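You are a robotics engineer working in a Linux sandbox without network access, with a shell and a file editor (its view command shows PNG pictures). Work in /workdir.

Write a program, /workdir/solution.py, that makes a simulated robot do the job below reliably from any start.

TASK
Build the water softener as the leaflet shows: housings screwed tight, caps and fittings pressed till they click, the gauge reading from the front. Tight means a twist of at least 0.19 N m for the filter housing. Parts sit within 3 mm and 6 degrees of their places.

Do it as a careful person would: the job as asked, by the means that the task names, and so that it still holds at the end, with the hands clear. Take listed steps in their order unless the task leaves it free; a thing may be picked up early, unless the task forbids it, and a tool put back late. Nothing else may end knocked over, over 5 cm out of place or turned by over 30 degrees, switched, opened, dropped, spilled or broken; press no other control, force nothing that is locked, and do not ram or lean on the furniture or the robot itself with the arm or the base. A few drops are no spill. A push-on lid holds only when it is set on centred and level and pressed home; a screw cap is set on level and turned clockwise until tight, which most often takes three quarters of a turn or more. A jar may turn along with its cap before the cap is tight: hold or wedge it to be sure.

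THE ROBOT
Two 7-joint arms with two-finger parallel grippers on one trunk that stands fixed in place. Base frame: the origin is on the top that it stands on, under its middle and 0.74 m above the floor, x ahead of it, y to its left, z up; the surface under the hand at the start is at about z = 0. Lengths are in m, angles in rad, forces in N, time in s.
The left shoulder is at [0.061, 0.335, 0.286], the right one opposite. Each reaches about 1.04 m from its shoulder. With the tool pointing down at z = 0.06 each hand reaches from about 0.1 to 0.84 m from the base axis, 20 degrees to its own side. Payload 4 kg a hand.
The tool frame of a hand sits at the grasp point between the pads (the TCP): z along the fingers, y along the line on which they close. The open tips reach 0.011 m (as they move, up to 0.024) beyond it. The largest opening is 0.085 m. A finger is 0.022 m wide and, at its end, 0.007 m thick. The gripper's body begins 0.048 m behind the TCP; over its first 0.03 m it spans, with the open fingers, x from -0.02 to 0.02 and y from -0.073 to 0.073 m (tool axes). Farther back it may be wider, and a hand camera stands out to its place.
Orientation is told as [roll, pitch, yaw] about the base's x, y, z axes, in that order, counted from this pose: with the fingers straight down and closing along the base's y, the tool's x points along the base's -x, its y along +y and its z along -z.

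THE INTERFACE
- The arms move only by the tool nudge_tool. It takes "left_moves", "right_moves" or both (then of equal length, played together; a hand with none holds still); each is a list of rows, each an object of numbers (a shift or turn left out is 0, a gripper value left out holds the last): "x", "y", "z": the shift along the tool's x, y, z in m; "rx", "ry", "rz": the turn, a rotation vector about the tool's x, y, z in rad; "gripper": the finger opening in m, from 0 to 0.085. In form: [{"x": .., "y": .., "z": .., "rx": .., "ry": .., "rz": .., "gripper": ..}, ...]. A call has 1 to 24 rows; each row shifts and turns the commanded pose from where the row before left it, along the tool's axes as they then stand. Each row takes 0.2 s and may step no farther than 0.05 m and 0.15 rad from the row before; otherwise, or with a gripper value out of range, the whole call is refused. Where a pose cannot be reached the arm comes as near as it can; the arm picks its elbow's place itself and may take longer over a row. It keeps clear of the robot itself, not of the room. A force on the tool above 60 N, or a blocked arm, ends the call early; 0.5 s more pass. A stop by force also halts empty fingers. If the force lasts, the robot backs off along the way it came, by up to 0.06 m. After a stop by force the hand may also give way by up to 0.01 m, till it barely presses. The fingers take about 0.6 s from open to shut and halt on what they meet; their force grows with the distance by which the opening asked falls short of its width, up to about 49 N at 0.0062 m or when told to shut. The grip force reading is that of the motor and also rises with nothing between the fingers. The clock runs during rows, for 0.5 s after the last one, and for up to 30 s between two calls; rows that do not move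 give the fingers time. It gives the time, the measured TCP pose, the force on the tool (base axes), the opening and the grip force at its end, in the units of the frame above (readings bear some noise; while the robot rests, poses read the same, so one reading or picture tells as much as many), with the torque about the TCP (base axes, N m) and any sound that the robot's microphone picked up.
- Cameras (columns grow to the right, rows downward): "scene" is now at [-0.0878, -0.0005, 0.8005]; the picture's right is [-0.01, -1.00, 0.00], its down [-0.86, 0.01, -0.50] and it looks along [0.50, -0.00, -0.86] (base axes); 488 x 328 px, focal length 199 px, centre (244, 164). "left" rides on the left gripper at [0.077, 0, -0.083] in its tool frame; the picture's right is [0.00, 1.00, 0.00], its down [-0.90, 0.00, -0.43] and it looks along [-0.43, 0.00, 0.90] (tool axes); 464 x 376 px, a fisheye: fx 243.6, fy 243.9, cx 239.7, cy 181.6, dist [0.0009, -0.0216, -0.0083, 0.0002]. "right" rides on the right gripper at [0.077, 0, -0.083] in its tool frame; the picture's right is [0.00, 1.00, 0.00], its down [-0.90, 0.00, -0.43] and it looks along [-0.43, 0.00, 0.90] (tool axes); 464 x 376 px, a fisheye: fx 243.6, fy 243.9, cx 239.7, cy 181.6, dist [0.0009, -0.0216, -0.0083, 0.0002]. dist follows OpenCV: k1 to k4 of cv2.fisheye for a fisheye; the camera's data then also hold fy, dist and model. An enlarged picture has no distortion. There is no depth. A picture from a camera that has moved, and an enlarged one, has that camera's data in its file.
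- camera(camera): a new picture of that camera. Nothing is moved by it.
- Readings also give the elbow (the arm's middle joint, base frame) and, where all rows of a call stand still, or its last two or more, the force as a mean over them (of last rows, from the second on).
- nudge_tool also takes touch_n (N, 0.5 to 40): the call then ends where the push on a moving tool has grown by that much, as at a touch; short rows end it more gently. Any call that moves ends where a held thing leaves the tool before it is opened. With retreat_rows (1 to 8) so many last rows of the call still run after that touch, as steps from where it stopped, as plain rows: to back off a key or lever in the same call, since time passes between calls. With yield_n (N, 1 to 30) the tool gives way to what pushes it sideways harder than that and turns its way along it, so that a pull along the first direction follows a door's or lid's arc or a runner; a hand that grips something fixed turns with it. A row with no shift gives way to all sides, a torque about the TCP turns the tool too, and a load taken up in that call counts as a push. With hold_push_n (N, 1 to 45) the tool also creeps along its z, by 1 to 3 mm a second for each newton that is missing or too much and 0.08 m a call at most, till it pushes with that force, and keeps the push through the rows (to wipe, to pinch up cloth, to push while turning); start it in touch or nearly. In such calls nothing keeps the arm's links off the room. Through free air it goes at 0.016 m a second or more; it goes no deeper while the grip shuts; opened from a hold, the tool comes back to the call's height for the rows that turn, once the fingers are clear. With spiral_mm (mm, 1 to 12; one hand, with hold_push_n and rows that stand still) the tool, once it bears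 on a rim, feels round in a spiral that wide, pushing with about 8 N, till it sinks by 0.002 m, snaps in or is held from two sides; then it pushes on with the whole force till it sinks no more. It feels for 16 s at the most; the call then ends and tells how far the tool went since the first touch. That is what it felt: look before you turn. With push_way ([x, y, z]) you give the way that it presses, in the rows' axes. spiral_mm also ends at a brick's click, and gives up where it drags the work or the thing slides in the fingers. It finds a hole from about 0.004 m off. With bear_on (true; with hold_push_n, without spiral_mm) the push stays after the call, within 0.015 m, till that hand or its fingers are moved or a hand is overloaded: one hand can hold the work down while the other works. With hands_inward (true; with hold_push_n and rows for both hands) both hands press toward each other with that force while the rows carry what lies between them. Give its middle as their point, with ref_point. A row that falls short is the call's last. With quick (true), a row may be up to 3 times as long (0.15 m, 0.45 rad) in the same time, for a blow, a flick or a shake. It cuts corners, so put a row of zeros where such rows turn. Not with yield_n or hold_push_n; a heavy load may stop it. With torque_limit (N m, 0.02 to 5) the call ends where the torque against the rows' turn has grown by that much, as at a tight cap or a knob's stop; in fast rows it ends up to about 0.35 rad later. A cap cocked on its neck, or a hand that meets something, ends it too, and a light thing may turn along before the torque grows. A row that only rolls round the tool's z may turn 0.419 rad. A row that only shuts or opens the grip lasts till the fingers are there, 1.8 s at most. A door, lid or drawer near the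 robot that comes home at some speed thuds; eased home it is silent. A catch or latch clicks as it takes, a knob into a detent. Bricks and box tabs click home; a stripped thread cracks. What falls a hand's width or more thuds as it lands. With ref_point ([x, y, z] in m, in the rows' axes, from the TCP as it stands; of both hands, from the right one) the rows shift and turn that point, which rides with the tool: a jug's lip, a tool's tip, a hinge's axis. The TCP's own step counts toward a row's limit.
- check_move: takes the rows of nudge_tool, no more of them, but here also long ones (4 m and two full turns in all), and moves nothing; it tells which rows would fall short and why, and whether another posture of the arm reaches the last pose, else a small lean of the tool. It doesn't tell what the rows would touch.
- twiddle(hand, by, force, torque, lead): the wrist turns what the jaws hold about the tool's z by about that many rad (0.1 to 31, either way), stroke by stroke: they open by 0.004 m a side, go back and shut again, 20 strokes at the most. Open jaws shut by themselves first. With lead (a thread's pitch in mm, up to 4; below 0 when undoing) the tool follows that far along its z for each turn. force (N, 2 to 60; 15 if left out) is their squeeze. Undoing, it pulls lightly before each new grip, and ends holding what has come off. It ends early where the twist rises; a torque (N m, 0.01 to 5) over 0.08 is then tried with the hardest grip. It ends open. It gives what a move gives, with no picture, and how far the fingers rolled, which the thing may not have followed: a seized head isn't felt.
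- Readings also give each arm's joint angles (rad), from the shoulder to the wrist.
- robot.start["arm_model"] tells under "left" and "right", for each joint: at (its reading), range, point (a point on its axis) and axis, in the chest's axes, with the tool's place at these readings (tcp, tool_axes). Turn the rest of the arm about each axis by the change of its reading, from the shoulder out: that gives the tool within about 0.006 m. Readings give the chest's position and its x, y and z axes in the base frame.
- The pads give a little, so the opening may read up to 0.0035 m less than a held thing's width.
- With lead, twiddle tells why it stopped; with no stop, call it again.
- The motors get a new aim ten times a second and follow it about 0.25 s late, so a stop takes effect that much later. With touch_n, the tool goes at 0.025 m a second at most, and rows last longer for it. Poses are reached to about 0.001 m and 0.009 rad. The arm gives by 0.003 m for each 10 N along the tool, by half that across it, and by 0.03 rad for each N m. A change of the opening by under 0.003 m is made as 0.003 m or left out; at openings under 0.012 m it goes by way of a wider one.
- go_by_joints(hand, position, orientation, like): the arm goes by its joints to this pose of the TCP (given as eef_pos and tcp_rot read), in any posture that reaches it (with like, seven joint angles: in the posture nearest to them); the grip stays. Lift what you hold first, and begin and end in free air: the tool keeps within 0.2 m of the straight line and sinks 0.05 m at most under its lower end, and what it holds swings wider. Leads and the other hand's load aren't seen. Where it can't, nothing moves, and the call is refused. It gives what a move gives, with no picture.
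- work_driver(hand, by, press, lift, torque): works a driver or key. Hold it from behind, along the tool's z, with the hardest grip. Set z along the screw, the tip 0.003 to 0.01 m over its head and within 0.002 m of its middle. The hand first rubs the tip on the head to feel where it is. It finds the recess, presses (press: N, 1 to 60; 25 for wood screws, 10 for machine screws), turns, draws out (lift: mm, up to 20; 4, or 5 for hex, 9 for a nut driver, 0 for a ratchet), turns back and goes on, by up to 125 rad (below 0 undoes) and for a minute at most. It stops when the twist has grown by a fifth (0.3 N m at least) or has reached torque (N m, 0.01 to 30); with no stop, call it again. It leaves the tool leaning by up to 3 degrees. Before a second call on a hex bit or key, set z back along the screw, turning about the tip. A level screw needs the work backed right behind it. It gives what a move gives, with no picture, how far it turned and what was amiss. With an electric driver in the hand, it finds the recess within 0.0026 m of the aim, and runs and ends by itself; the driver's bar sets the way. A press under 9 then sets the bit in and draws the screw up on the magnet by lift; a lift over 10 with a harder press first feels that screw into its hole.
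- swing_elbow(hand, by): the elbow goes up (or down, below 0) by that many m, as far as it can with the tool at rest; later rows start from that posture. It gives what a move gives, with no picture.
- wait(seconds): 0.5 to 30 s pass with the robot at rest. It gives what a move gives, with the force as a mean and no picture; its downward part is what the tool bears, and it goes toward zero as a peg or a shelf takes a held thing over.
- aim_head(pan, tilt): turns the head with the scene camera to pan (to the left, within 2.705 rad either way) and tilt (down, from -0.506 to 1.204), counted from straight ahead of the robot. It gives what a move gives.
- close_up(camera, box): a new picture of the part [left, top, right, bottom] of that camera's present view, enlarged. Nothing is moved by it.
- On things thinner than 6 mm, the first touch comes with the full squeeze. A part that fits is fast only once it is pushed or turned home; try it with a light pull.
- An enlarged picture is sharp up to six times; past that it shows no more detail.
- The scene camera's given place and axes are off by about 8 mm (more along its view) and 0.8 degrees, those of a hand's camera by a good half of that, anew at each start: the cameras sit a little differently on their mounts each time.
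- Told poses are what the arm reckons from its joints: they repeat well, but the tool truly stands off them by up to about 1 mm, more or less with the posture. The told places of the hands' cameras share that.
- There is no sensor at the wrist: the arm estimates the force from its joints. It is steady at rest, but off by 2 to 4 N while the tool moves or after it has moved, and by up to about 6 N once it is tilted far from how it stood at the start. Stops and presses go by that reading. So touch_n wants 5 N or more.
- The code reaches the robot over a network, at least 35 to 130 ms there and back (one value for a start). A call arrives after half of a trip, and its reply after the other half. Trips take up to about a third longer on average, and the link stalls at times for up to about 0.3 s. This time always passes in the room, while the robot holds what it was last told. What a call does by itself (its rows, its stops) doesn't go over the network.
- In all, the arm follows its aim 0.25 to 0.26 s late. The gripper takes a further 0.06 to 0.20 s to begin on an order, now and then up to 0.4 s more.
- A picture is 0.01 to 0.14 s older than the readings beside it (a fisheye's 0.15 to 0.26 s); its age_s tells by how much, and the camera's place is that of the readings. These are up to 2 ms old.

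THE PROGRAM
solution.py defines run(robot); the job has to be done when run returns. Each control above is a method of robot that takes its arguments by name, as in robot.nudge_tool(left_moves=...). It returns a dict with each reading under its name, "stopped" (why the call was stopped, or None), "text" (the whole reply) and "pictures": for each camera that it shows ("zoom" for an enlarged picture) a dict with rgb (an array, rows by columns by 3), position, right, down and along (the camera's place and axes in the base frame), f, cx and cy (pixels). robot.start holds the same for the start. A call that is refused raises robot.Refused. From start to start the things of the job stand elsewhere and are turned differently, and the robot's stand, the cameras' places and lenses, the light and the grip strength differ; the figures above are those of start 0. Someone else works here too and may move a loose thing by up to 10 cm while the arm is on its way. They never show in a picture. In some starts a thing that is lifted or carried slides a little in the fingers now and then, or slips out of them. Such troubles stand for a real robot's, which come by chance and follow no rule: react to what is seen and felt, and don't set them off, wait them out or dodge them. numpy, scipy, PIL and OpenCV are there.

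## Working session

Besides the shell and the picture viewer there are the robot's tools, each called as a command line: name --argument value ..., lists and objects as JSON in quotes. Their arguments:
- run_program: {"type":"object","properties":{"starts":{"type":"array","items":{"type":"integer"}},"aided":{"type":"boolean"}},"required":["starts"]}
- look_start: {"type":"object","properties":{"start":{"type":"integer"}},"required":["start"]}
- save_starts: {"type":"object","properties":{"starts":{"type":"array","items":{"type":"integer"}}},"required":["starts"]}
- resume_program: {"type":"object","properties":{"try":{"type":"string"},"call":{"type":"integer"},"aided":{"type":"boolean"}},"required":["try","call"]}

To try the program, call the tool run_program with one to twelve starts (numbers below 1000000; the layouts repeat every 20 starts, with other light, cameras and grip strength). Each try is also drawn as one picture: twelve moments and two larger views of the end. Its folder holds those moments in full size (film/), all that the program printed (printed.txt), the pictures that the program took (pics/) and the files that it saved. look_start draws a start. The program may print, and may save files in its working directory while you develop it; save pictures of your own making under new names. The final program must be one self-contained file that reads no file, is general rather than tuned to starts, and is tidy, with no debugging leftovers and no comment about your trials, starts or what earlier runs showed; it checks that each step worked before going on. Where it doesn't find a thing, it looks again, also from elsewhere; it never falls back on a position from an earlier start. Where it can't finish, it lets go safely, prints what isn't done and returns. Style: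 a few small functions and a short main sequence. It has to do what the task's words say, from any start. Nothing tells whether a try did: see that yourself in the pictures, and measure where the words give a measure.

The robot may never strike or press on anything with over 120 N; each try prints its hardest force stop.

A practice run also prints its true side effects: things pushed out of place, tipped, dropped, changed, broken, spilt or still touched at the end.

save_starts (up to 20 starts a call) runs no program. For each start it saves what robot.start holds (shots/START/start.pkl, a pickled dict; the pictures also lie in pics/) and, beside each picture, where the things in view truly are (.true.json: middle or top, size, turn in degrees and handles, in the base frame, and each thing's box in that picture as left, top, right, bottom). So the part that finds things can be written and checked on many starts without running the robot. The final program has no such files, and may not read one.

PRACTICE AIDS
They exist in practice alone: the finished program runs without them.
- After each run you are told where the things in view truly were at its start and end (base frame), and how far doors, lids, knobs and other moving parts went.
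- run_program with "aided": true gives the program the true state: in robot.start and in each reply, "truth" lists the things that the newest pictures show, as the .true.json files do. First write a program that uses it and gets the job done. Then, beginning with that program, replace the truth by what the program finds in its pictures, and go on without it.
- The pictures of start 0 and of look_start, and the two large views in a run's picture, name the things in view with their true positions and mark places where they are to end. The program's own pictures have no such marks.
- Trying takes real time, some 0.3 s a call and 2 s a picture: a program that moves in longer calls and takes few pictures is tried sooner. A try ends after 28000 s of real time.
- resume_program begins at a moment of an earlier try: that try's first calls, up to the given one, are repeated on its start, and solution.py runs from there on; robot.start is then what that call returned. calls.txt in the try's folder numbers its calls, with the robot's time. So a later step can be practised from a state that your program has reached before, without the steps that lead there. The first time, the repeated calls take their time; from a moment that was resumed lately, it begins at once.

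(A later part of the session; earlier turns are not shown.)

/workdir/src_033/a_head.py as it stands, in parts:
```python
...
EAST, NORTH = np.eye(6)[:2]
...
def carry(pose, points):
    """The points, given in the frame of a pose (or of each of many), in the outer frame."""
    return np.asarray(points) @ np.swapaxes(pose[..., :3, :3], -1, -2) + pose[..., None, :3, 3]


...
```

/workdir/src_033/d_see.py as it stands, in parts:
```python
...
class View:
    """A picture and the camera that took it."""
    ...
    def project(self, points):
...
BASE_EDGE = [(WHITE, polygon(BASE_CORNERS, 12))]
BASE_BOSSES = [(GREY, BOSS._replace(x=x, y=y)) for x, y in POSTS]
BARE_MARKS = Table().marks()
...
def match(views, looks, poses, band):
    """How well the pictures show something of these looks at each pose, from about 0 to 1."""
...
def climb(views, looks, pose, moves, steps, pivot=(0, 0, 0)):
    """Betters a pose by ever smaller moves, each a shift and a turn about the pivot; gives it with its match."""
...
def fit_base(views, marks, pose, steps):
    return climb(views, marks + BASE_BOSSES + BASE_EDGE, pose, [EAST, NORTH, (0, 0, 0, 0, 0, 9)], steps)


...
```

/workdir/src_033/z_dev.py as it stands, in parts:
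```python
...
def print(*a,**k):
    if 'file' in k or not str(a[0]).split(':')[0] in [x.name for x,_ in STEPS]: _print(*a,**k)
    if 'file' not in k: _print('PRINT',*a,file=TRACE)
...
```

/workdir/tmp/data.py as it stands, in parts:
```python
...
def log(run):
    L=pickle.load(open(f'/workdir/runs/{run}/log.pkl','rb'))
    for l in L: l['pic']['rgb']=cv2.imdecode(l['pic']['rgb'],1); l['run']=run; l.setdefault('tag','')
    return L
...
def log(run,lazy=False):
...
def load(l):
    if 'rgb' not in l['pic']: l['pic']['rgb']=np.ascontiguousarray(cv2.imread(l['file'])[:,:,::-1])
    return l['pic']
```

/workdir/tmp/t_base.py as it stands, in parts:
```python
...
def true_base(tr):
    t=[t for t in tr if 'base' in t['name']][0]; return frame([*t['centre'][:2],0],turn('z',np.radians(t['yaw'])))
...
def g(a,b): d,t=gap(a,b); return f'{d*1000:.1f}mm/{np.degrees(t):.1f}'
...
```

```bash
cd /workdir && cat src/f_work.py src/x_drop.py; cat tmp/t_see.py tmp/res.sh tmp/ctx.sh tmp/rp.py tmp/ed.py
```

```text
# ---------------------------------------------------------------- handling

def approach(arms, table, thing, plan):
    """Lowers the open fingers round a thing, which is looked at from two heights on the way."""
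    arm, kind, views = plan.arm, thing.kind, []
    go(arms, arm, table, raised(thing.pose @ plan.grasp, HOVER), raised(plan.goal @ plan.grasp, HOVER))
    arm.grip(opening(plan.width))
    for height in (0.025, 0):
        views.append(arm.look(thing.middle, span(kind)))
        before, pose = thing.pose, examine(views, thing, 0.012, 1.3, 0.08, 0.12 if table.on_spot(thing) else 0.01)
        if pose is None:
            table.things.remove(thing)
            arm.shun(arm.pose, "it is no longer where it was", SHUN / 4)
        thing.pose = pose
        if gap(before, pose)[1] > 0.3 or np.isinf(rate(arm, table, pose @ plan.grasp[None], opening(plan.width), 0, thing, 0.005)[0][0]):
            arm.shun(arm.pose, "it needs another grasp", SHUN / 8)
        arm.slide(raised(pose @ plan.grasp, height), 0.005, rest=1, touch_n=8)
        if gap(arm.pose, raised(pose @ plan.grasp, height))[0] > 0.003:
            arm.shun(arm.pose, "the hand did not get round it")


def pick(arms, table, thing, plan):
    """Takes a thing and lifts it."""
    arm, kind = plan.arm, thing.kind
    approach(arms, table, thing, plan)
    arm.grip(plan.width - kind.squeeze)
    if not arm.holds(plan.width):
        arm.shun(arm.pose, "the fingers did not close on it")
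    hold = np.linalg.inv(arm.pose) @ thing.pose
    centre = carry(hold, [(0, 0, kind.height / 2)])[0]
    arm.held = thing, frame((0, -centre[1], 0)) @ hold
    if thing.pitch == LYING:
        arm.held = thing, arm.held[1] @ squared(arm.held[1], kind)
    arm.rise(0.03)


def squared(hold, kind):
    """The turn about its middle by which the jaws set a lying thing square to them."""
    axis = hold[:3, 2]
    square = axis * ((0, 1, 0) if abs(axis[1]) > 0.7 else (1, 0, 1))
    rotation = hold[:3, :3].T @ Rotation.align_vectors([square], [axis])[0].as_matrix() @ hold[:3, :3]
    return frame((0, 0, kind.height / 2), rotation) @ frame((0, 0, -kind.height / 2))


def aim_load(arm, plan):
    """The tool's pose that puts the held thing on its goal, after a look whether it has slid down."""
    thing, hold = arm.held
    if not arm.holds(plan.width):
        raise Trouble("it slipped out of the fingers")
    view = arm.look(Thing(thing.kind, arm.pose @ hold).middle, span(thing.kind) - 0.02)
    sunk = frame(np.outer(np.arange(-3, 40), (0, 0, -0.001))) @ arm.pose @ hold
    scores = match([view], DIAL if thing.kind is GAUGE else thing.kind.looks, sunk, 0.0012)
    if scores.max() > scores[:6].max() + 0.17:
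        hold = np.linalg.inv(arm.pose) @ sunk[scores.argmax()]
    arm.held = thing, hold
    return plan.goal @ np.linalg.inv(hold)


def turned(a, b):
    """The angle about its own axis by which one pose is turned against another."""
    return Rotation.from_matrix(a[:3, :3].T @ b[:3, :3]).as_rotvec()[2]


def release(arm):
    thing, hold = arm.held
    thing.pose, arm.held = arm.pose @ hold, None
    arm.grip(opening(arm.width))


def set_down(arm, table, plan):
    """Sets the held thing on a free spot."""
    thing = arm.held[0]
    travel(arm, table, raised(plan.goal @ np.linalg.inv(arm.held[1]), 0.03))
    arm.lower(raised(aim_load(arm, plan), -0.006))
    release(arm)
    thing.pose = plan.goal
    arm.rise(0.05)


def insert(arms, table, plan):
    """Lowers the held thing on to its seat, feeling for the way if it lands on a rim."""
    arm, thing = plan.arm, plan.arm.held[0]
    kind, seat = thing.kind, np.linalg.inv(table.base) @ plan.goal
    above = raised(seat @ np.linalg.inv(arm.held[1]), kind.entry + 0.03)
    travel(arm, table, table.base @ above)
    check_base(arms, arm, table)
    if gap(arm.pose, table.base @ above)[0] > 0.012:
        travel(arm, table, table.base @ above)
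    plan.goal = table.base @ seat
    tool = aim_load(arm, plan)
    arm.slide(raised(tool, max(arm.pose[2, 3] - tool[2, 3], kind.entry + 0.012)), 0.01, rest=1)
    limit = tool[2, 3] + {"rest": 0.007, "click": 0.005, "screw": 0.04}[kind.joint]
    for spirals_left in (2, 1, 0):
        if not arm.clicked and not arm.lower(raised(arm.aim, tool[2, 3] - 0.012 - arm.aim[2, 3])):
            raise Trouble("there was nothing under it")
        if arm.pose[2, 3] < limit or arm.clicked:
            return
        if spirals_left:
            arm.push(12 if kind.joint == "click" else 5, spiral_mm=4)
            arm.push(2)
    raise Trouble("it did not go on to its seat")


def reach_over(arms, table, thing, height, width):
    """Brings a hand, pointing down and opened this wide, over a seated thing; gives the pose in which its fingertips
    are at this height over the thing's foot."""
    poses = frame(thing.pose[:3, 3] + (0, 0, height + fingertip(width)), turn("z", HEADINGS) @ DOWN)
    options = []
    for rank, arm in enumerate(arms):
        ways = np.vstack([frame(poses[:1, :3, 3], turn("z", turned(poses[0], arm.aim) * -1) @ DOWN), poses])
        cost, joints = rate(arm, table, ways, width, 0.03, thing)
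        cost += 5 * rank + abs(joints - arm.joints).max(1)
        options.append((cost.min(), arm, ways[cost.argmin()]))
    cost, arm, pose = min(options, key=lambda option: option[0])
    if np.isinf(cost):
        raise Trouble("no hand gets at it")
    go(arms, arm, table, raised(pose, thing.kind.height - height + 0.02))
    arm.grip(width)
    return arm, pose


def touch_top(arms, table, thing):
    """Sets the shut fingers on a thing; gives the arm and how far the thing stands above its seat."""
    arm, pose = reach_over(arms, table, thing, thing.kind.height, 0)
    if not arm.lower(raised(pose, -0.008)):
        table.things.remove(thing)
        raise Trouble("it is not on its seat")
    return arm, arm.pose[2, 3] - pose[2, 3]


def place(arms, table, plan):
    """Puts the held thing on its seat, presses it if it is to click, and lifts the fingers clear of it."""
    arm, thing = plan.arm, plan.arm.held[0]
    insert(arms, table, plan)
    if thing.kind.joint == "click":
        arm.press((12, 22, 30, 36))
    release(arm)
    thing.pose, thing.seated = plan.goal, True
    arm.rise(thing.kind.height - thing.kind.low + 0.02)


def press_home(arms, table, thing):
    """Presses on a thing with the shut fingers unless it has clicked or stands on the rim of its seat."""
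    for presses_left in (2, 1, 0):
        if any(arm.clicked for arm in arms):
            return
        if presses_left:
            arm, proud = touch_top(arms, table, thing)
            if proud < 0.005:
                arm.press((12, 22, 30, 38, 45, 45), rock=0.003)
            arm.rise(0.02)
    thing.seated = False
    raise Trouble("it did not click")


def twist(arms, table, housing, turns):
    """Screws a housing by at most so many turns, or undoes it; tells whether the full torque was reached."""
    arm, pose = reach_over(arms, table, housing, HOUSING.low + 0.006, opening(2 * HOUSING.radius))
    arm.lower(pose)
    way = int(np.sign(turns))
    for _ in range(abs(turns)):
        stop = arm.keep(arm.robot.twiddle(hand=arm.side, by=6.3 * way, force=30, torque=0.45, lead=3 * way))["stopped"]
        if stop:
            break
    arm.grip(opening(2 * HOUSING.radius))
    arm.aim = arm.pose
    arm.rise(0.04)
    return "torque asked" in str(stop)


def screw_home(arms, table, housing):
    """Screws a housing tight and feels whether it is all the way down; if not, it is undone again."""
    tight = twist(arms, table, housing, 3)
    arm, proud = touch_top(arms, table, housing)
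    arm.rise(0.02)
    if not tight or proud > 0.003:
        twist(arms, table, housing, -3)
        housing.seated = False
        raise Trouble("it did not screw tight")


def shows_seated(arm, thing, trust):
    """Whether a hand's camera shows a thing standing on its seat."""
    pose, clear = settle([arm.look(thing.middle, span(thing.kind))], thing.kind, thing.pose, (0.002, 0.001, 0.0005))
    return clear * trust > thing.kind.sure and gap(pose, thing.pose)[0] < 0.007


def check_resting(arms, table, thing):
    """Makes sure by the camera, if need be from other places, that a loose thing stands on its seat."""
    arm = arms[0]
    for _ in range(3):
        if shows_seated(arm, thing, 1.4):
            return
        arm = outlook(arms, table, thing.middle, 0.3, arm.lens.eye)
    table.things.remove(thing)
    raise Trouble("it is not on its seat")


def true_up_gauge(arms, table, gauge):
    """Turns the seated gauge until it reads from the front."""
    arm = arms[0]
    arm.rise(0.02)
    for _ in range(5):
        view = arm.look(gauge.middle, span(GAUGE))
        pose, clear = read_dial([view], gauge.pose)
        error, read = turned(pose, table.base), clear > GAUGE.sure and shows_dial(view, pose)
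        if read and abs(error) < 0.04:
            return
        arm, grasp = reach_over(arms, table, gauge, GAUGE.low, opening(2 * GAUGE.radius))
        if read:
            arm.lower(grasp)
            arm.grip(0)
            arm.slide(frame(grasp[:3, 3], turn("z", error + 0.02 * np.sign(error)) @ grasp[:3, :3]), rest=2)
            arm.grip(opening(2 * GAUGE.radius))
            arm.rise(0.04)
    raise Trouble("it does not read from the front")


# ---------------------------------------------------------------- the job

def free_spots(table, thing):
    """The spots on which there is room for a thing."""
    spots = np.reshape([spot for spot, radius in table.spots if radius > thing.kind.radius - 0.006], (-1, 3))
    return spots[table.distance(spots, thing) > thing.kind.radius + 0.006]


def next_move(arms, table, thing, seat, moves=4):
    """The first of at most so many moves that take a thing to its seat, by way of resting on spots.
    A thing that has left its spot may stand askew, so it is stood on one first."""
    kind, spots = thing.kind, free_spots(table, thing)
    seats = table.base @ frame(seat) @ spin([0] if kind is GAUGE else HEADINGS)
    direct = plan_move(arms, table, thing, seats, kind.entry + 0.03) if thing.pitch == 0 else None
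    if direct:
        direct.final = True
        if table.on_spot(thing):
            return direct

    def completed(first, moves_left):
        here, thing.pose = thing.pose, first.goal
        onward, thing.pose = next_move(arms, table, thing, seat, moves_left), here
        return onward and replace(first, cost=first.cost + onward.cost)

    plans = []
    for stage in range(int(thing.pitch > LYING), min(moves - 1, 2 + int(thing.pitch > 0))):       # standing, lying, upside down
        poses = resting(kind, spots, HEADINGS[::2 + 2 * (stage == 1)], stage * LYING).reshape(-1, 1 if stage == 1 else 12, 4, 4)
        firsts = [plan_move(arms, table, thing, goals, 0.03) for goals in poses if table.admits(Thing(kind, goals[0]), thing, 1.1)]
        wholes = (completed(first, stage + 1) for first in sorted(filter(None, firsts)))
        plans += islice(filter(None, wholes), 6 if moves == 4 else 2)
        if direct or (plans and (stage or min(plans).cost < SHUN)):
            break
    return min(plans, default=direct)


def put_aside(arms, table):
    """Puts the held thing down, as it hangs, on the free spot that is easiest to reach."""
    arm, (thing, hold) = arms[0], arms[0].held
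    arm.rise(thing.kind.entry + 0.02)
    places = np.vstack([free_spots(table, thing), thing.place])
    goals = resting(thing.kind, places, HEADINGS, Thing(thing.kind, arm.pose @ hold).pitch)
    cost, joints = rate(arm, table, goals @ np.linalg.inv(hold), opening(arm.width), 0.03, thing)
    goal = goals[np.argmin(cost + abs(joints - arm.joints).max(1))]
    go(arms, arm, table, raised(goal @ np.linalg.inv(hold), 0.03))
    arm.lower(raised(arm.aim, -0.045))
    release(arm)
    thing.pose = goal


def recover(arms, table):
    """After a mishap: puts down what is still held, or strikes off what is lost, and lifts the hand."""
    arm = arms[0]
    arm.aim = arm.pose
    if arm.held and (arm.holds(2 * arm.held[0].kind.radius) or arm.holds(arm.held[0].kind.height)):
        put_aside(arms, table)
    elif arm.held:
        table.things.remove(arm.held[0])
        arm.held = None
    if arm.width < 0.08:
        arm.grip(arm.width + 0.012)
    arm.rise(0.06 * (arm.pose[2, 3] < 0.22))


def find_part(arms, table, kind, seat, near):
    """The part for a step. A missing one is sought, first on its seat, on to which it may have fallen."""
    if kind in table.missing():
        thing = Thing(kind, table.base @ frame(seat), True)
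        if shows_seated(outlook(arms, table, thing.middle, 0.3), thing, 1):
            table.things.append(thing)
            return thing
        search(arms, table, [kind], near)
    loose = [thing for thing in table.things if thing.kind is kind and not thing.seated]
    return min(loose, key=lambda thing: np.linalg.norm(thing.place - table.base[:3, 3]), default=None)


def bring(arms, table, thing, seat):
    """Takes a thing to its seat in one move or several."""
    for _ in range(5):
        plan = next_move(arms, table, thing, seat)
        if not plan:
            break
        pick(arms, table, thing, plan)
        if plan.final:
            return place(arms, table, plan)
        set_down(plan.arm, table, plan)
    raise Trouble("no hand gets at it")


def fit_part(arms, table, kind, seat):
    """Does one step of the leaflet, trying afresh after each mishap."""
    near, searches_left = table.base[:3, 3], 2
    arms[0].shunned, arms[1].shunned = [], []
    for attempt in range(12):
        try:
            if attempt:
                recover(arms, table)
            thing = find_part(arms, table, kind, seat, near)
            if thing is None:
                searches_left -= 1
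                raise Trouble("it is not to be seen")
            arms[0].clicked = arms[1].clicked = False
            if not thing.seated:
                bring(arms, table, thing, seat)
            {"rest": check_resting, "click": press_home, "screw": screw_home}[kind.joint](arms, table, thing)
            return thing
        except Trouble as trouble:
            print(f"{kind.name}: {trouble}")
            near = arms[0].pose[:3, 3] * (1, 1, 0)
            if not searches_left:
                break
    raise Trouble(f"the {kind.name} could not be fitted")


def run(robot):
    arms, table, done = [Arm(robot, "left"), Arm(robot, "right")], Table(), 0
    arms[0].other, arms[1].other = arms[::-1]
    try:
        survey(robot, arms, table)
        for kind, seat in STEPS:
            thing = fit_part(arms, table, kind, seat)
            if kind is GAUGE:
                true_up_gauge(arms, table, thing)
            done += 1
        print("The water softener is built.")
    except Trouble as trouble:
        print(f"Stopped, as {trouble}. Not done: {', '.join(kind.name for kind, _ in STEPS[done:])}.")
        with suppress(Trouble):
            recover(arms, table)
    arms[0].rise(max(0.24 - arms[0].pose[2, 3], 0))
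def let_fall(arms,table,plan,rng):
    arm=plan.arm; thing=arm.held[0]
    goal=raised(plan.goal@np.linalg.inv(arm.held[1]),thing.kind.entry+0.03); start=arm.aim
    f=rng.uniform(0.1,0.95); p=start[:3,3]*(1-f)+goal[:3,3]*f
    for axes in (start[:3,:3],goal[:3,:3]):
        mid=frame(p,axes)
        if arm.solve(mid[None])[1][0]>0: break
    while mid[2,3]<0.3 and table.clearance(*arm.body(arm.solve(mid[None])[0],0.07,arm.load()),thing).min()<0.02: mid=raised(mid,0.01)
    travel(arm,table,mid)
    d=(goal[:3,3]-start[:3,3])*(1,1,0); d=d/np.linalg.norm(d)*0.018
    rows=arm.rows(frame(d)@arm.aim,0.007); rows[0]['gripper']=min(arm.width+0.008,0.085)
    at=Thing(thing.kind,arm.pose@arm.held[1]).middle; held,arm.held=arm.held,None
    arm.nudge(rows+[{}]*4); arm.aim=arm.pose; arm.held=held
    note('DROP',thing.kind.name,at); return at
ODDS={RING:.15,SEDIMENT:.45,RESIN:.4,CARBON:.4,CAP:.4,HOUSING:.35,INLET:.25,OUTLET:.25,KNOB:.5,GAUGE:.5}; DUE=[]; _place=place
def place(arms,table,plan):
    if DUE:
        rng=DUE.pop(); let_fall(arms,table,plan,rng); plan.arm.look(); t=[t for t in TRUTH if t['name']==plan.arm.held[0].kind.name and t['tilt']>3]
        note('FELL',[(x['centre'],x['tilt']) for x in t]); raise Trouble('let fall')
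    _place(arms,table,plan)
def _run(robot):
    arms,table=[Arm(robot,'left'),Arm(robot,'right')],Table(); arms[0].other,arms[1].other=arms[::-1]
    survey(robot,arms,table); rng=np.random.default_rng(int(table.base[0,3]*1e5)); failed=[]
    for kind,seat in STEPS:
        if seat[:2] in failed: continue
        DUE[:]=[rng]*int(rng.random()<ODDS[kind]); dropped=bool(DUE); n=robot.n
        try:
            thing=fit_part(arms,table,kind,seat)
            if kind is GAUGE: true_up_gauge(arms,table,thing)
            if dropped: note('RESULT ok',kind.name,robot.n-n)
        except Trouble as e:
            note('RESULT FAIL',kind.name,robot.n-n,dropped); print(e); failed.append(seat[:2])
            with suppress(Trouble): recover(arms,table)
# t_see.py RUN i j k ... : sheet of logged pictures
from t_base import *
L=log(sys.argv[1],True); ims=[]
for i in sys.argv[2:]:
    im=load(L[int(i)])['rgb'].copy(); im=cv2.resize(im,(int(im.shape[1]*376/im.shape[0]),376),interpolation=cv2.INTER_AREA); im=np.pad(im,((0,0),(0,max(464-im.shape[1],0)),(0,0)))[:,:464].copy()
    cv2.putText(im,i,(5,25),0,0.9,(255,0,0),2); ims.append(im)
sheet(ims,3,1)
#!/bin/sh
# res.sh run : results and troubles per start
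for d in /workdir/runs/$1_*; do echo "${d##*/}: $(grep -E '^(PRINT|RESULT|real)' $d/trace.txt | sed -e 's/^PRINT //' -e 's/sealing //;s/ cartridge//;s/cartridge //;s/filter //;s/ nipple//;s/blending //;s/pressure //' -e 's/it is no longer where it was/gone/;s/it needs another grasp/regrasp/;s/the fingers did not close on it/noclose/;s/the hand did not get round it/blocked/;s/it slipped out of the fingers/SLIP/;s/The water softener is built./BUILT/;s/^RESULT \(.*\)/[\1]/;s/\.[0-9]*//g' | uniq -c | sed 's/^ *1 //;s/^ *//' | tr '\n' ';')"; done
#!/bin/sh
# ctx.sh run pattern before after
grep -v picture /workdir/runs/$1/trace.txt | grep -n -E -m ${5:-9} -B $3 -A $4 "$2" | sed -e 's/stopped in row [0-9]* ([a-z]* hand): //' -e "s/{'touch_n': 8} //" -e "s/{'off': [0-9.]*} //" -e 's/, /,/g' -e 's/  */ /g' | cut -c1-210
from t_base import *
import types
KINDS={k.name:k for k,_ in STEPS}
def plans(run):
    L=pickle.load(open(f'/workdir/runs/{run}/log.pkl','rb'))
    return [(i,p['n'],p) for i,l in enumerate(L) for p in l.get('plans',[])]
def state(run,n):
    "the last plan made at or before call n"
    p=[x for x in plans(run) if x[1]<=n][-1][2]
    st=int(run.split('start')[1])%20
    r=types.SimpleNamespace(start=pickle.load(open(f'/workdir/shots/{st}/start.pkl','rb')))
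    arms=[]
    for side,j,aim,w in p['arms']:
        a=Arm(r,side); a.joints,a.aim,a.pose,a.width=j,aim,aim,w; arms.append(a)
    arms[0].other,arms[1].other=arms[::-1]
    tb=Table(); tb.base=p['base']; tb.spots=p['spots']; tb.things=[Thing(KINDS[k],pose,s) for k,pose,s in p['things']]
    return arms,tb,tb.things[p['thing']],p['seat']
def tool(p,rpy): return frame(p,Rotation.from_euler('xyz',rpy).as_matrix()@DOWN)
def sub(p,*pairs):
    p='/workdir/src/'+p+'.py'; s=open(p).read()
    for a,b in zip(pairs[::2],pairs[1::2]):
        assert s.count(a)==1,(p,a,s.count(a)); s=s.replace(a,b)
    open(p,'w').write(s)
```

```bash
cd /workdir && cat tmp/t_base.py src/z_dev.py; cd tmp && python t_see.py 034_start103 6 7 8 9 10 13; head -40 ../runs/034_start103/trace.txt | cut -c1-200
```

```text
from data import *
from mock import build
import time
M=build('a_head','b_arm','c_plan','d_see','e_find','f_work'); globals().update({k:v for k,v in M.__dict__.items() if not k.startswith('__')})
def true_base(tr):
    t=[t for t in tr if 'base' in t['name']][0]; return frame([*t['centre'][:2],0],turn('z',np.radians(t['yaw'])))
def tool(l): return frame(l['read'][l['cam']+'_eef_pos'],Rotation.from_euler('xyz',l['read'][l['cam']+'_tcp_rot']).as_matrix()@DOWN)
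def g(a,b): d,t=gap(a,b); return f'{d*1000:.1f}mm/{np.degrees(t):.1f}'
if __name__=='__main__':
    from mock import truth_of
    import vis0
    pics=[(i,pickle.load(open(f'/workdir/shots/{i}/start.pkl','rb'))['pictures']['scene'],true_base(truth_of(i))) for i in range(20)]
    pics+=[(r,vis0.load(f'/workdir/runs/{r}/pics/000_scene.png'),true_base(sum([l['truth'] for l in log(r)[:6]],[]))) for r in runs('018_*')]
    for i,p,T in pics:
        t0=time.time(); v=View(p); G=guess_base(v); R=[fit_base([v],x,(0.004,0.002)) for x in G]
        print(i,[f'{g(x,T)}:{s:.2f}' for x,s in R],round(time.time()-t0,1))


# ---- development logger
import pickle, time, sys
LOG=[]; TRACE=open('trace.txt','w'); TRUTH=[]
def note(*a):
    print(*a,file=TRACE); TRACE.flush()
def things_of(r):
    t=r.get('truth'); return [] if t is None else t if isinstance(t,list) else t['things']
np.set_printoptions(precision=4,suppress=True,linewidth=200)
class Spy:
    def __init__(s,robot): s.r=robot; s.start=robot.start; s.Refused=robot.Refused; s.n=0; s.last=robot.start
    def __getattr__(s,name):
        def call(**kw):
            side=kw.get('hand') or ('left' if 'left_moves' in kw else 'right' if 'right_moves' in kw else None)
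            f=sys._getframe(1); who=[]
            while f and f.f_code.co_name!='run' and len(who)<4:
                if f.f_code.co_name not in('nudge','<genexpr>','<listcomp>','wrapped','fit_part'): who.append(f.f_code.co_name)
                f=f.f_back
            args={k:(len(v) if 'moves' in k else np.round(v,3).tolist() if not isinstance(v,str) else v) for k,v in kw.items() if k not in('hand','push_way')}
            head='<'.join(who)
            try: r=getattr(s.r,name)(**kw)
            except s.r.Refused as e: note('  REFUSED',head,side,args,e); raise
            s.n+=1
            if 'time' in r: s.last=r
            if name in('camera','close_up'):
                TRUTH[:]=things_of(r); pic=r['pictures'][kw['camera'] if name=='camera' else 'zoom']
                LOG.append(dict(n=s.n,who=head,cam=kw['camera'],box=kw.get('box'),pic={k:v for k,v in pic.items() if k!='rgb'},mounts={a.side:a.mount for a in ARMS},truth=things_of(r),
                                read={k:v for k,v in s.last.items() if k not in('pictures','text','truth','arm_model')}))
                note(s.n,'  picture',len(LOG)-1,head,kw['camera'],kw.get('box',''))
            elif side:
                if name=='go_by_joints': args={'off':np.round(abs(np.array(kw['like'])-r[side+'_joint angles']).max(),2).tolist()}
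                extra={k:str(v)[:110] for k,v in r.items() if not k.startswith(('left_','right_','left joints','right joints','chest','head','time','truth','pictures','text','stopped','stops so far'))}
                note(s.n,r['time'],side[0].upper(),head,{k:v for k,v in args.items() if 'moves' not in k} or '',r[side+'_eef_pos'],r[side+'_tcp_rot'],'F',r[side+'_ft_force'],'w',r[side+'_gripper_width'],r[side+'_grip_force'],
                     ('STOP '+r['stopped'].replace('the force on the tool changed by as much as was asked','touch').split(';')[0]) if r['stopped'] else '',extra or '')
            elif r.get('heard'): note(s.n,name,'heard',r['heard'])
            return r
        return call
def versus(kind,pose):
    m=Thing(kind,pose).middle; ts=[t for t in TRUTH if t['name']==kind.name]; tilt=np.degrees(np.arccos(np.clip(pose[2,2],-1,1)))
    out=f'{m} tilt {tilt:.0f}'
    if ts:
        t=min(ts,key=lambda t:np.linalg.norm(m-t['centre'])); e=(m-t['centre'])*1000
        out+=f" | err {e[0]:.1f} {e[1]:.1f} {e[2]:.1f} true tilt {t['tilt']}"+(f" yaw err {(np.degrees(np.arctan2(pose[1,0],pose[0,0]))-t['yaw']+180)%360-180:.1f}" if kind is GAUGE else '')
    return out
def base_versus(p):
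    t=[t for l in LOG for t in l['truth'] if 'base' in t['name']]
    return f"{p[:2,3]} {np.degrees(np.arctan2(p[1,0],p[0,0])):.1f}"+(f" | true {t[-1]['centre'][:2]} {t[-1]['yaw']}" if t else '')
LAST={}; ARMS=[]
_init=Arm.__init__
Arm.__init__=lambda s,*a:(ARMS.append(s),_init(s,*a))[1]
def watch(name,tell):
    f=globals()[name]
    def wrapped(*a,**k):
        r=f(*a,**k); LAST[name]=r; tell(r,*a,**k); return r
    globals()[name]=wrapped
def state(): 
    if LOG: LOG[-1].setdefault('mounts',{a.side:a.mount for a in LAST.get('arms',[])})
watch('settle',lambda *a:None); watch('locate',lambda *a:None); watch('read_dial',lambda r,v,p:sys._getframe(2).f_code.co_name!='settle' and note('    dial',f'{r[1]:.2f}',versus(GAUGE,r[0])))
watch('examine',lambda r,v,t,reach,*a,**k:(LOG[-1].setdefault('examine',(t.kind.name,t.pose,[x.pose for x in v],reach)),note('    examine',t.kind.name,len(v),f"{LAST['settle'][1]:.2f}",'NONE' if r is None else '',versus(t.kind,LAST['locate'][0] if r is None else r))))
_aim=aim_load
def aim_load(arm,plan):
    h=arm.held[1]; r=_aim(arm,plan); k=arm.held[0].kind; LOG[-1]['hold']=(k.name,h,arm.pose,arm.pose@arm.mount@arm.camera)
    note('    hold',k.name,f'sunk {gap(h,arm.held[1])[0]*1000:.0f}',versus(k,arm.pose@arm.held[1])); return r
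watch('refine_base',lambda r,v,m,b,rough:note('    refine',len(v),'marks',r[1],f'off {gap(r[0],b)[0]*1000:.1f} mm {np.degrees(gap(r[0],b)[1]):.1f}',base_versus(r[0])))
watch('calibrate',lambda r,*a:note('    calibrate',r[2],f'{r[3]:.2f}',base_versus(r[1])))
watch('find_base',lambda r,*a:note('    find_base',f'{r[1]:.2f}',base_versus(r[0])))
watch('fit_base',lambda r,v,m,p,steps:len(steps)==3 and len(v)==1 and LOG[-1].setdefault('base',(p,v[0].pose)))
def lean(p): return round(float(np.arccos(np.clip(-p[2,2],-1,1))),2)
def planned(r,arms,tb,th,seat,moves=4):
    if moves<4: return
    LOG[-1].setdefault('plans',[]).append(dict(n=arms[0].robot.n,base=tb.base,spots=list(tb.spots),things=[(t.kind.name,t.pose,t.seated) for t in tb.things],thing=tb.things.index(th),seat=seat,shunned=[],arms=[(a.side,a.joints,a.aim,a.width) for a in arms]))
    note('== plan',th.kind.name,*((r.arm.side,'final' if r.final else 'aside',f'cost {r.cost:.1f} width {r.width} lean',lean(th.pose@r.grasp),lean(r.goal@r.grasp),r.goal[:3,3]) if r else ('NONE',)),f'cpu {time.process_time():.0f}')
watch('next_move',planned)
watch('touch_top',lambda r,*a:note('    proud',round(r[1]*1000,1)))
watch('shows_seated',lambda r,a,t,tr:note('    seated',r,f"{LAST['settle'][1]:.2f}",versus(t.kind,LAST['settle'][0])))
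_print=print
def print(*a,**k):
    if 'file' in k or not str(a[0]).split(':')[0] in [x.name for x,_ in STEPS]: _print(*a,**k)
    if 'file' not in k: _print('PRINT',*a,file=TRACE)
_run=run
def run(robot):
    t0=time.time()
    try: _run(Spy(robot))
    finally:
        pickle.dump(LOG,open('log.pkl','wb')); note('real',time.time()-t0,'cpu',time.process_time())
    find_base 0.74 [0.4278 0.1452] 48.1
1   picture 0 scene_tiles<survey<_run scene [76, 55, 198, 177]
2   picture 1 scene_tiles<survey<_run scene [76, 160, 198, 282]
3   picture 2 scene_tiles<survey<_run scene [183, 55, 305, 177]
4   picture 3 scene_tiles<survey<_run scene [183, 160, 305, 282]
5   picture 4 scene_tiles<survey<_run scene [290, 55, 412, 177]
6   picture 5 scene_tiles<survey<_run scene [290, 160, 412, 282]
7 6.2 L slide<withdraw<survey<_run  [0.3854, 0.3834, 0.3198] [0.002, 0.0, 0.004] F [0.0, 0.0, 0.1] w 0.0853 0.1  
8 6.9 R slide<withdraw<survey<_run  [0.376, 0.0226, 0.3] [0.0, -0.002, -0.002] F [-1.1, 0.7, -0.2] w 0.0853 0.0  
9 11.3 L swing<travel<make_room<go {'off': 0.01} [0.2655, 0.4704, 0.3652] [-0.128, -0.084, 1.567] F [0.6, -2.3, -1.4] w 0.0853 0.0  
10 15.5 L swing<travel<make_room<go {'off': 0.01} [0.1969, 0.5024, 0.2999] [0.002, 0.002, 3.138] F [0.5, -1.1, 0.8] w 0.0853 0.0  
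11 17.2 R swing<travel<go<tour {'off': 0.02} [0.4137, 0.0921, 0.1795] [-0.003, 0.002, -0.258] F [-0.2, -0.1, 1.0] w 0.0853 0.0  
13   picture 6 look<tour<calibrate_arm<survey right 
14 20.4 R swing<travel<go<tour {'off': 0.02} [0.4419, 0.1983, 0.1796] [-0.002, 0.002, -0.267] F [0.0, -0.1, 0.4] w 0.0853 0.0  
16   picture 7 look<tour<calibrate_arm<survey right 
17 29.9 R swing<travel<go<tour {'off': 0.01} [0.4135, 0.1982, 0.18] [-0.002, 0.0, -2.88] F [-0.7, 0.4, 0.4] w 0.0853 0.0  
19   picture 8 look<tour<calibrate_arm<survey right 
20 32.7 R swing<travel<go<tour {'off': 0.01} [0.4422, 0.0918, 0.1807] [-0.003, 0.0, -2.88] F [-0.9, 0.8, 0.0] w 0.0853 0.0  
22   picture 9 look<tour<calibrate_arm<survey right 
    find_base 0.32 [0.4398 0.1502] 48.1 | true [0.444, 0.158] 48.0
    find_base 0.38 [0.4474 0.15  ] 47.9 | true [0.444, 0.158] 48.0
23 37.4 R swing<travel<go<tour {'off': 0.01} [0.4003, 0.1934, 0.1798] [0.003, -0.003, -2.614] F [-0.7, -0.1, 0.2] w 0.0853 0.2  
25   picture 10 look<tour<calibrate_arm<survey right 
26 39.9 R swing<travel<go<tour {'off': 0.02} [0.4551, 0.0972, 0.1805] [0.0, -0.004, -2.616] F [-1.2, 1.3, -0.8] w 0.0853 0.0  
28   picture 11 look<tour<calibrate_arm<survey right 
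29 49.2 R swing<travel<go<tour {'off': 0.06} [0.4276, 0.0898, 0.1803] [0.002, 0.0, 0.0] F [-0.4, 0.7, 1.4] w 0.0853 0.0  
31   picture 12 look<tour<calibrate_arm<survey right 
32 52.2 R swing<travel<go<tour {'off': 0.04} [0.4271, 0.2005, 0.1801] [0.0, 0.0, 0.0] F [-1.1, 0.6, -0.3] w 0.0853 0.1  
34   picture 13 look<tour<calibrate_arm<survey right 
    find_base 0.52 [0.4474 0.159 ] 47.9 | true [0.444, 0.158] 48.0
    find_base 0.39 [0.4438 0.1612] 47.1 | true [0.444, 0.158] 48.0
    calibrate 9 0.19 [0.4457 0.1587] 48.1 | true [0.444, 0.158] 48.0
35 57.5 R swing<travel<go<tour {'off': 0.07} [0.4457, 0.1037, 0.1804] [0.004, -0.002, 0.0] F [-0.9, 0.0, 0.0] w 0.0853 0.0  
37   picture 14 look<tour<calibrate_arm<survey right 
38 60.8 R swing<travel<go<tour {'off': 0.03} [0.4459, 0.2141, 0.18] [0.0, 0.0, 0.0] F [-2.2, 0.4, 0.6] w 0.0853 0.0  
40   picture 15 look<tour<calibrate_arm<survey right 
41 70.3 R swing<travel<go<tour {'off': 0.03} [0.4186, 0.2064, 0.1802] [-0.003, 0.002, -2.614] F [-1.7, 0.5, 0.2] w 0.0853 0.0  
43   picture 16 look<tour<calibrate_arm<survey right 
44 72.9 R swing<travel<go<tour {'off': 0.02} [0.4736, 0.111, 0.1798] [-0.005, 0.002, -2.614] F [-0.8, 0.8, 1.2] w 0.0853 0.0  
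46   picture 17 look<tour<calibrate_arm<survey right 
```

View /workdir/tmp/a.png

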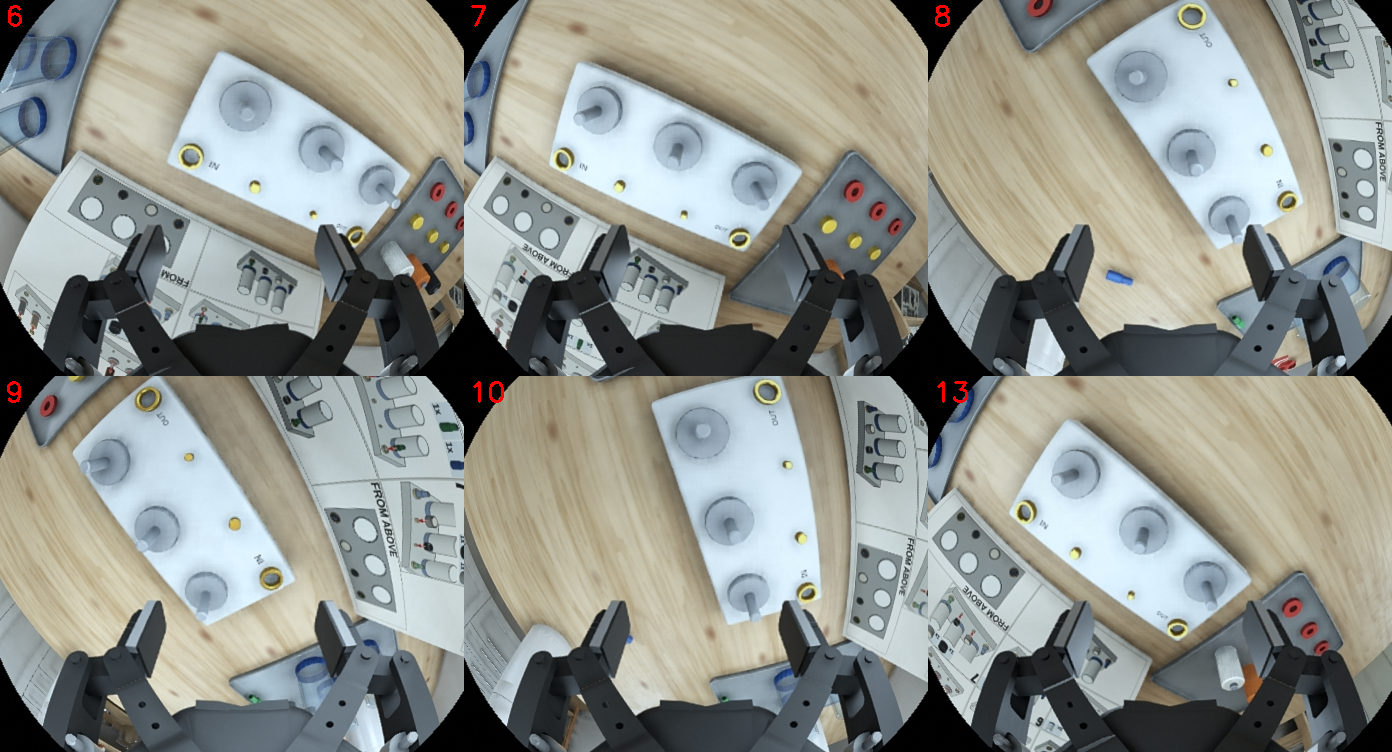

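```bash
cd /workdir/tmp && cat data.py mock.py | head -60; cat > t_c1.py <<'E'
from t_base import *
L=log(sys.argv[1],True); T=true_base(sum([l['truth'] for l in L[6:10]],[]))
for i in sys.argv[2:]:
    l=L[int(i)]; p=load(l); v=View(p)
    rough,s=fit_base([v],BARE_MARKS,T,(0.008,0.004,0.002,0.001))
    print(i,g(rough,T),f'{s:.2f}','edge',f'{match([v],BASE_EDGE,rough[None],0.0015)[0]:.2f}',[f"{climb([v],[m],rough,[EAST,NORTH],0.002/2**np.arange(5))[1]:.2f}" for m in BASE_BOSSES+BARE_MARKS])
    for nm,pt in (('top',(0.045,-0.01,0.034)),('boss',(0.015,0.028,0.046)),('pin',(-0.04,-0.043,0.043))):
        x,y=v.project(carry(rough,[pt]))[0]; c=p['rgb'][int(y+.5),int(x+.5)]; print('   ',nm,c,end='')
    print()
E
python t_c1.py 034_start103 6 7 8 9 10 13; python t_c1.py 033_start63 6 7 8;  python t_c1.py 033_start70 6 7 8; grep -h -E "find_base|calibrate " ../runs/03[1-4]_*/trace.txt | grep -v picture| awk '{printf "%s%s ", ($1=="calibrate"?"C":""), $2} END{print ""}' | fold -w 200
```

```text
import pickle,glob,cv2,numpy as np,sys
sys.path.insert(0,'/workdir'); sys.path.insert(0,'/workdir/tmp')
np.set_printoptions(precision=2,suppress=True,linewidth=170)
def log(run):
    L=pickle.load(open(f'/workdir/runs/{run}/log.pkl','rb'))
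    for l in L: l['pic']['rgb']=cv2.imdecode(l['pic']['rgb'],1); l['run']=run; l.setdefault('tag','')
    return L
def runs(*pats): return [f.split('/')[-2] for p in pats for f in sorted(glob.glob(f'/workdir/runs/{p}/log.pkl'))]
def sheet(ims,cols,scale=1,out='/workdir/tmp/a.png'):
    ims=[cv2.resize(i,None,fx=scale,fy=scale,interpolation=cv2.INTER_AREA if scale<1 else cv2.INTER_CUBIC) for i in ims]
    h=max(i.shape[0] for i in ims);w=max(i.shape[1] for i in ims); W=np.zeros((h*((len(ims)+cols-1)//cols),w*min(cols,len(ims)),3),np.uint8)
    for k,i in enumerate(ims): W[(k//cols)*h:(k//cols)*h+i.shape[0],(k%cols)*w:(k%cols)*w+i.shape[1]]=i
    cv2.imwrite(out,W[:,:,::-1])
def log(run,lazy=False):
    L=pickle.load(open(f'/workdir/runs/{run}/log.pkl','rb')); F=[f for f in sorted(glob.glob(f'/workdir/runs/{run}/pics/*.png'),key=lambda f:int(f.split('/')[-1].split('_')[0])) if '/000_' not in f]
    for i,l in enumerate(L):
        l['run']=run; l['i']=i; l.setdefault('tag','')
        if 'rgb' in l['pic']: l['pic']['rgb']=cv2.imdecode(l['pic']['rgb'],1)
        else:
            l['file']=F[len(F)-len(L)+i]
            if not lazy: load(l)
    return L
def load(l):
    if 'rgb' not in l['pic']: l['pic']['rgb']=np.ascontiguousarray(cv2.imread(l['file'])[:,:,::-1])
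    return l['pic']
"""Ideal kinematic stand-in for the robot; records the closest approach to the true leaflet and wall."""
import sys,json,pickle,time,types,numpy as np
def build(*names):
    src=''.join(open(f'/workdir/src/{n}.py').read() for n in names)
    M=types.ModuleType('M'); sys.modules['M']=M; exec(compile(src,'src','exec'),M.__dict__); open('/workdir/tmp/src_all.py','w').write(src); return M
def truth_of(i):
    T={}
    for c in ('scene','left','right'):
        t=json.load(open(f'/workdir/shots/{i}/pics/000_{c}.true.json')); t=t if isinstance(t,list) else t['things']
        for x in t: T[(x['name'],tuple(x['centre']))]=x
    return list(T.values())
class Mock:
    class Refused(Exception): pass
    def __init__(s,M,i):
        s.M=M; s.start=dict(pickle.load(open(f'/workdir/shots/{i}/start.pkl','rb'))); s.start['truth']=s.truth=truth_of(i); s.state=dict(s.start); s.t=0
        s.arms={h:M.Arm(s,h) for h in ('left','right')}; s.worst=dict(leaf=1,wall=1,arm=1); s.started=False
        rings=sorted([x for x in s.truth if 'ring' in x['name']],key=lambda x:np.linalg.norm(np.array(x['centre'])-[y for y in s.truth if 'sediment' in y['name']][0]['centre']))
        s.tab=M.frame([*rings[0]['centre'][:2],0],M.turn('z',np.radians(rings[0]['yaw'])))
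    def check(s,h,qs):
        a=s.arms[h]; p,r=a.body(qs,a.width); l=s.M.carry(np.linalg.inv(s.tab),p)
        wall=0.375-l[...,1]-r
        leaf=np.max([(0.225+0.577*l[...,2]-l[...,1])*0.866,abs(l[...,0]-0.273)-0.19,l[...,2]-0.27],0)-r
        o=s.arms['left' if h=='right' else 'right']; po,ro=o.body(o.joints[None],o.width)
        arm=(s.M.cdist(p.reshape(-1,3),po[0])-ro-np.tile(r,len(p))[:,None]).min()
        if s.t>4:
            for k,v in (('leaf',leaf.min()),('wall',wall.min()),('arm',arm)): s.worst[k]=min(s.worst[k],round(float(v),3))
    def reply(s,h,pose,q):
        a=s.arms[h]; s.check(h,np.linspace(a.joints,q,15)); a.pose=pose; a.joints=q
        s.state.update({f'{h}_eef_pos':pose[:3,3].tolist(),f'{h}_tcp_rot':s.M.Rotation.from_matrix(pose[:3,:3]@s.M.DOWN).as_euler('xyz').tolist(),f'{h}_joint angles':q.tolist(),f'{h}_gripper_width':a.width,'time':s.t,'stopped':None})
        return dict(s.state)
    def nudge_tool(s,left_moves=None,right_moves=None,**kw):
        h='left' if left_moves else 'right'; a=s.arms[h]; p=a.pose
        for r in left_moves or right_moves:
            p=p@s.M.frame([r.get(k,0) for k in 'xyz'],s.M.Rotation.from_rotvec([r.get('r'+k,0) for k in 'xyz']).as_matrix()); s.t+=0.2
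            a.width=r.get('gripper',a.width)
6 8.9mm/0.0 0.30 edge 0.33 ['0.44', '0.41', '0.48', '0.30', '0.55', '0.38', '0.35']
    top [216 237 250]    boss [114 132 146]    pin [206 226 234]
7 10.8mm/0.5 0.40 edge 0.60 ['0.52', '0.41', '0.48', '0.35', '0.00', '0.00', '0.35']
    top [221 242 255]    boss [168 189 206]    pin [220 229 164]
8 2.0mm/1.5 0.24 edge 0.20 ['0.44', '0.46', '0.45', '0.49', '0.07', '0.00', '0.48']
    top [212 232 245]    boss [161 183 199]    pin [224 225 154]
9 4.1mm/0.5 0.23 edge 0.29 ['0.41', '0.39', '0.47', '0.55', '0.10', '0.00', '0.62']
    top [201 221 234]    boss [145 165 180]    pin [178 168 104]
10 1.0mm/1.0 0.27 edge 0.28 ['0.51', '0.45', '0.46', '0.45', '0.04', '0.00', '0.39']
    top [207 227 240]    boss [158 178 195]    pin [203 210 166]
13 1.4mm/0.5 0.41 edge 0.62 ['0.52', '0.43', '0.49', '0.35', '0.34', '0.33', '0.34']
    top [220 242 255]    boss [139 160 175]    pin [215 234 241]
0.83 0.85 0.85 C28 0.74 0.77 C28 0.78 0.86 0.85 C28 0.69 0.79 C26 0.80 0.84 0.84 C28 0.82 0.83 C28 0.77 0.78 0.75 C28 0.73 0.81 C26 0.75 0.74 0.75 C27 0.77 0.81 C27 0.82 0.67 0.64 C27 0.80 0.75 C26 0.
78 0.71 0.70 C28 0.83 0.76 C26 0.76 0.70 0.70 C27 0.79 0.77 C25 0.86 0.84 0.90 C28 0.83 0.82 C28 0.80 0.45 0.47 C25 0.83 0.85 C27 0.65 0.45 0.57 C22 0.64 0.68 C23 0.77 0.78 0.76 C28 0.74 0.81 C26 0.78
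 0.71 0.71 C28 0.83 0.76 C26 0.86 0.83 0.89 C28 0.83 0.81 C28 0.73 0.73 0.74 C28 0.85 0.76 C27 0.76 0.77 0.71 C28 0.79 0.80 C27 0.74 0.60 0.53 C27 0.42 0.57 C24 0.76 0.77 0.80 C26 0.69 0.81 C27 0.73 0
.80 0.81 C28 0.77 0.80 C26 0.66 0.79 0.76 C28 0.51 0.68 C28 0.75 0.80 0.82 C28 0.81 0.76 C27 0.82 0.82 0.85 C27 0.76 0.84 C26 0.83 0.82 0.73 C27 0.68 0.70 C26 0.81 0.64 0.62 C26 0.80 0.85 C28 0.74 0.8
3 0.83 C28 0.85 0.83 C28 0.75 0.79 0.79 C28 0.67 0.65 C27 0.75 0.81 0.83 C27 0.84 0.85 C28 0.74 0.61 0.53 C27 0.79 0.83 C27 0.70 0.80 0.79 C26 0.75 0.71 C27 0.70 0.55 0.50 C24 0.75 0.73 C27 0.73 0.71 
0.66 C26 0.79 0.79 C28 0.79 0.78 0.69 C28 0.68 0.69 C27 0.80 0.78 0.78 C27 0.79 0.77 C28 0.80 0.81 0.79 C27 0.54 0.61 C23 0.79 0.77 0.66 C27 0.63 0.75 C27 0.76 0.52 0.50 C26 0.74 0.74 C28 0.74 0.32 0.
38 0.52 0.39 C9 0.34 0.34 0.87 0.73 0.76 C26 0.76 0.78 C28 0.80 0.76 0.70 C28 0.85 0.86 C27 0.85 0.73 0.70 C27 0.84 0.85 C26 0.78 0.87 0.84 C26 0.82 0.81 C27 0.78 0.82 0.76 C28 0.77 0.80 C28 0.79 0.54
 0.48 C22 0.80 0.72 C27 0.85 0.84 0.81 C28 0.83 0.82 C27 Traceback (most recent call last):
  File "/workdir/tmp/t_c1.py", line 2, in <module>
    L=log(sys.argv[1],True); T=true_base(sum([l['truth'] for l in L[6:10]],[]))
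                               ~~~~~~~~~^^^^^^^^^^^^^^^^^^^^^^^^^^^^^^^^^^^^^^^
  File "/workdir/tmp/t_base.py", line 6, in true_base
    t=[t for t in tr if 'base' in t['name']][0]; return frame([*t['centre'][:2],0],turn('z',np.radians(t['yaw'])))
      ~~~~~~~~~~~~~~~~~~~~~~~~~~~~~~~~~~~~~~^^^
IndexError: list index out of range
Traceback (most recent call last):
  File "/workdir/tmp/t_c1.py", line 2, in <module>
    L=log(sys.argv[1],True); T=true_base(sum([l['truth'] for l in L[6:10]],[]))
                               ~~~~~~~~~^^^^^^^^^^^^^^^^^^^^^^^^^^^^^^^^^^^^^^^
  File "/workdir/tmp/t_base.py", line 6, in true_base
    t=[t for t in tr if 'base' in t['name']][0]; return frame([*t['centre'][:2],0],turn('z',np.radians(t['yaw'])))
      ~~~~~~~~~~~~~~~~~~~~~~~~~~~~~~~~~~~~~~^^^
IndexError: list index out of range
```

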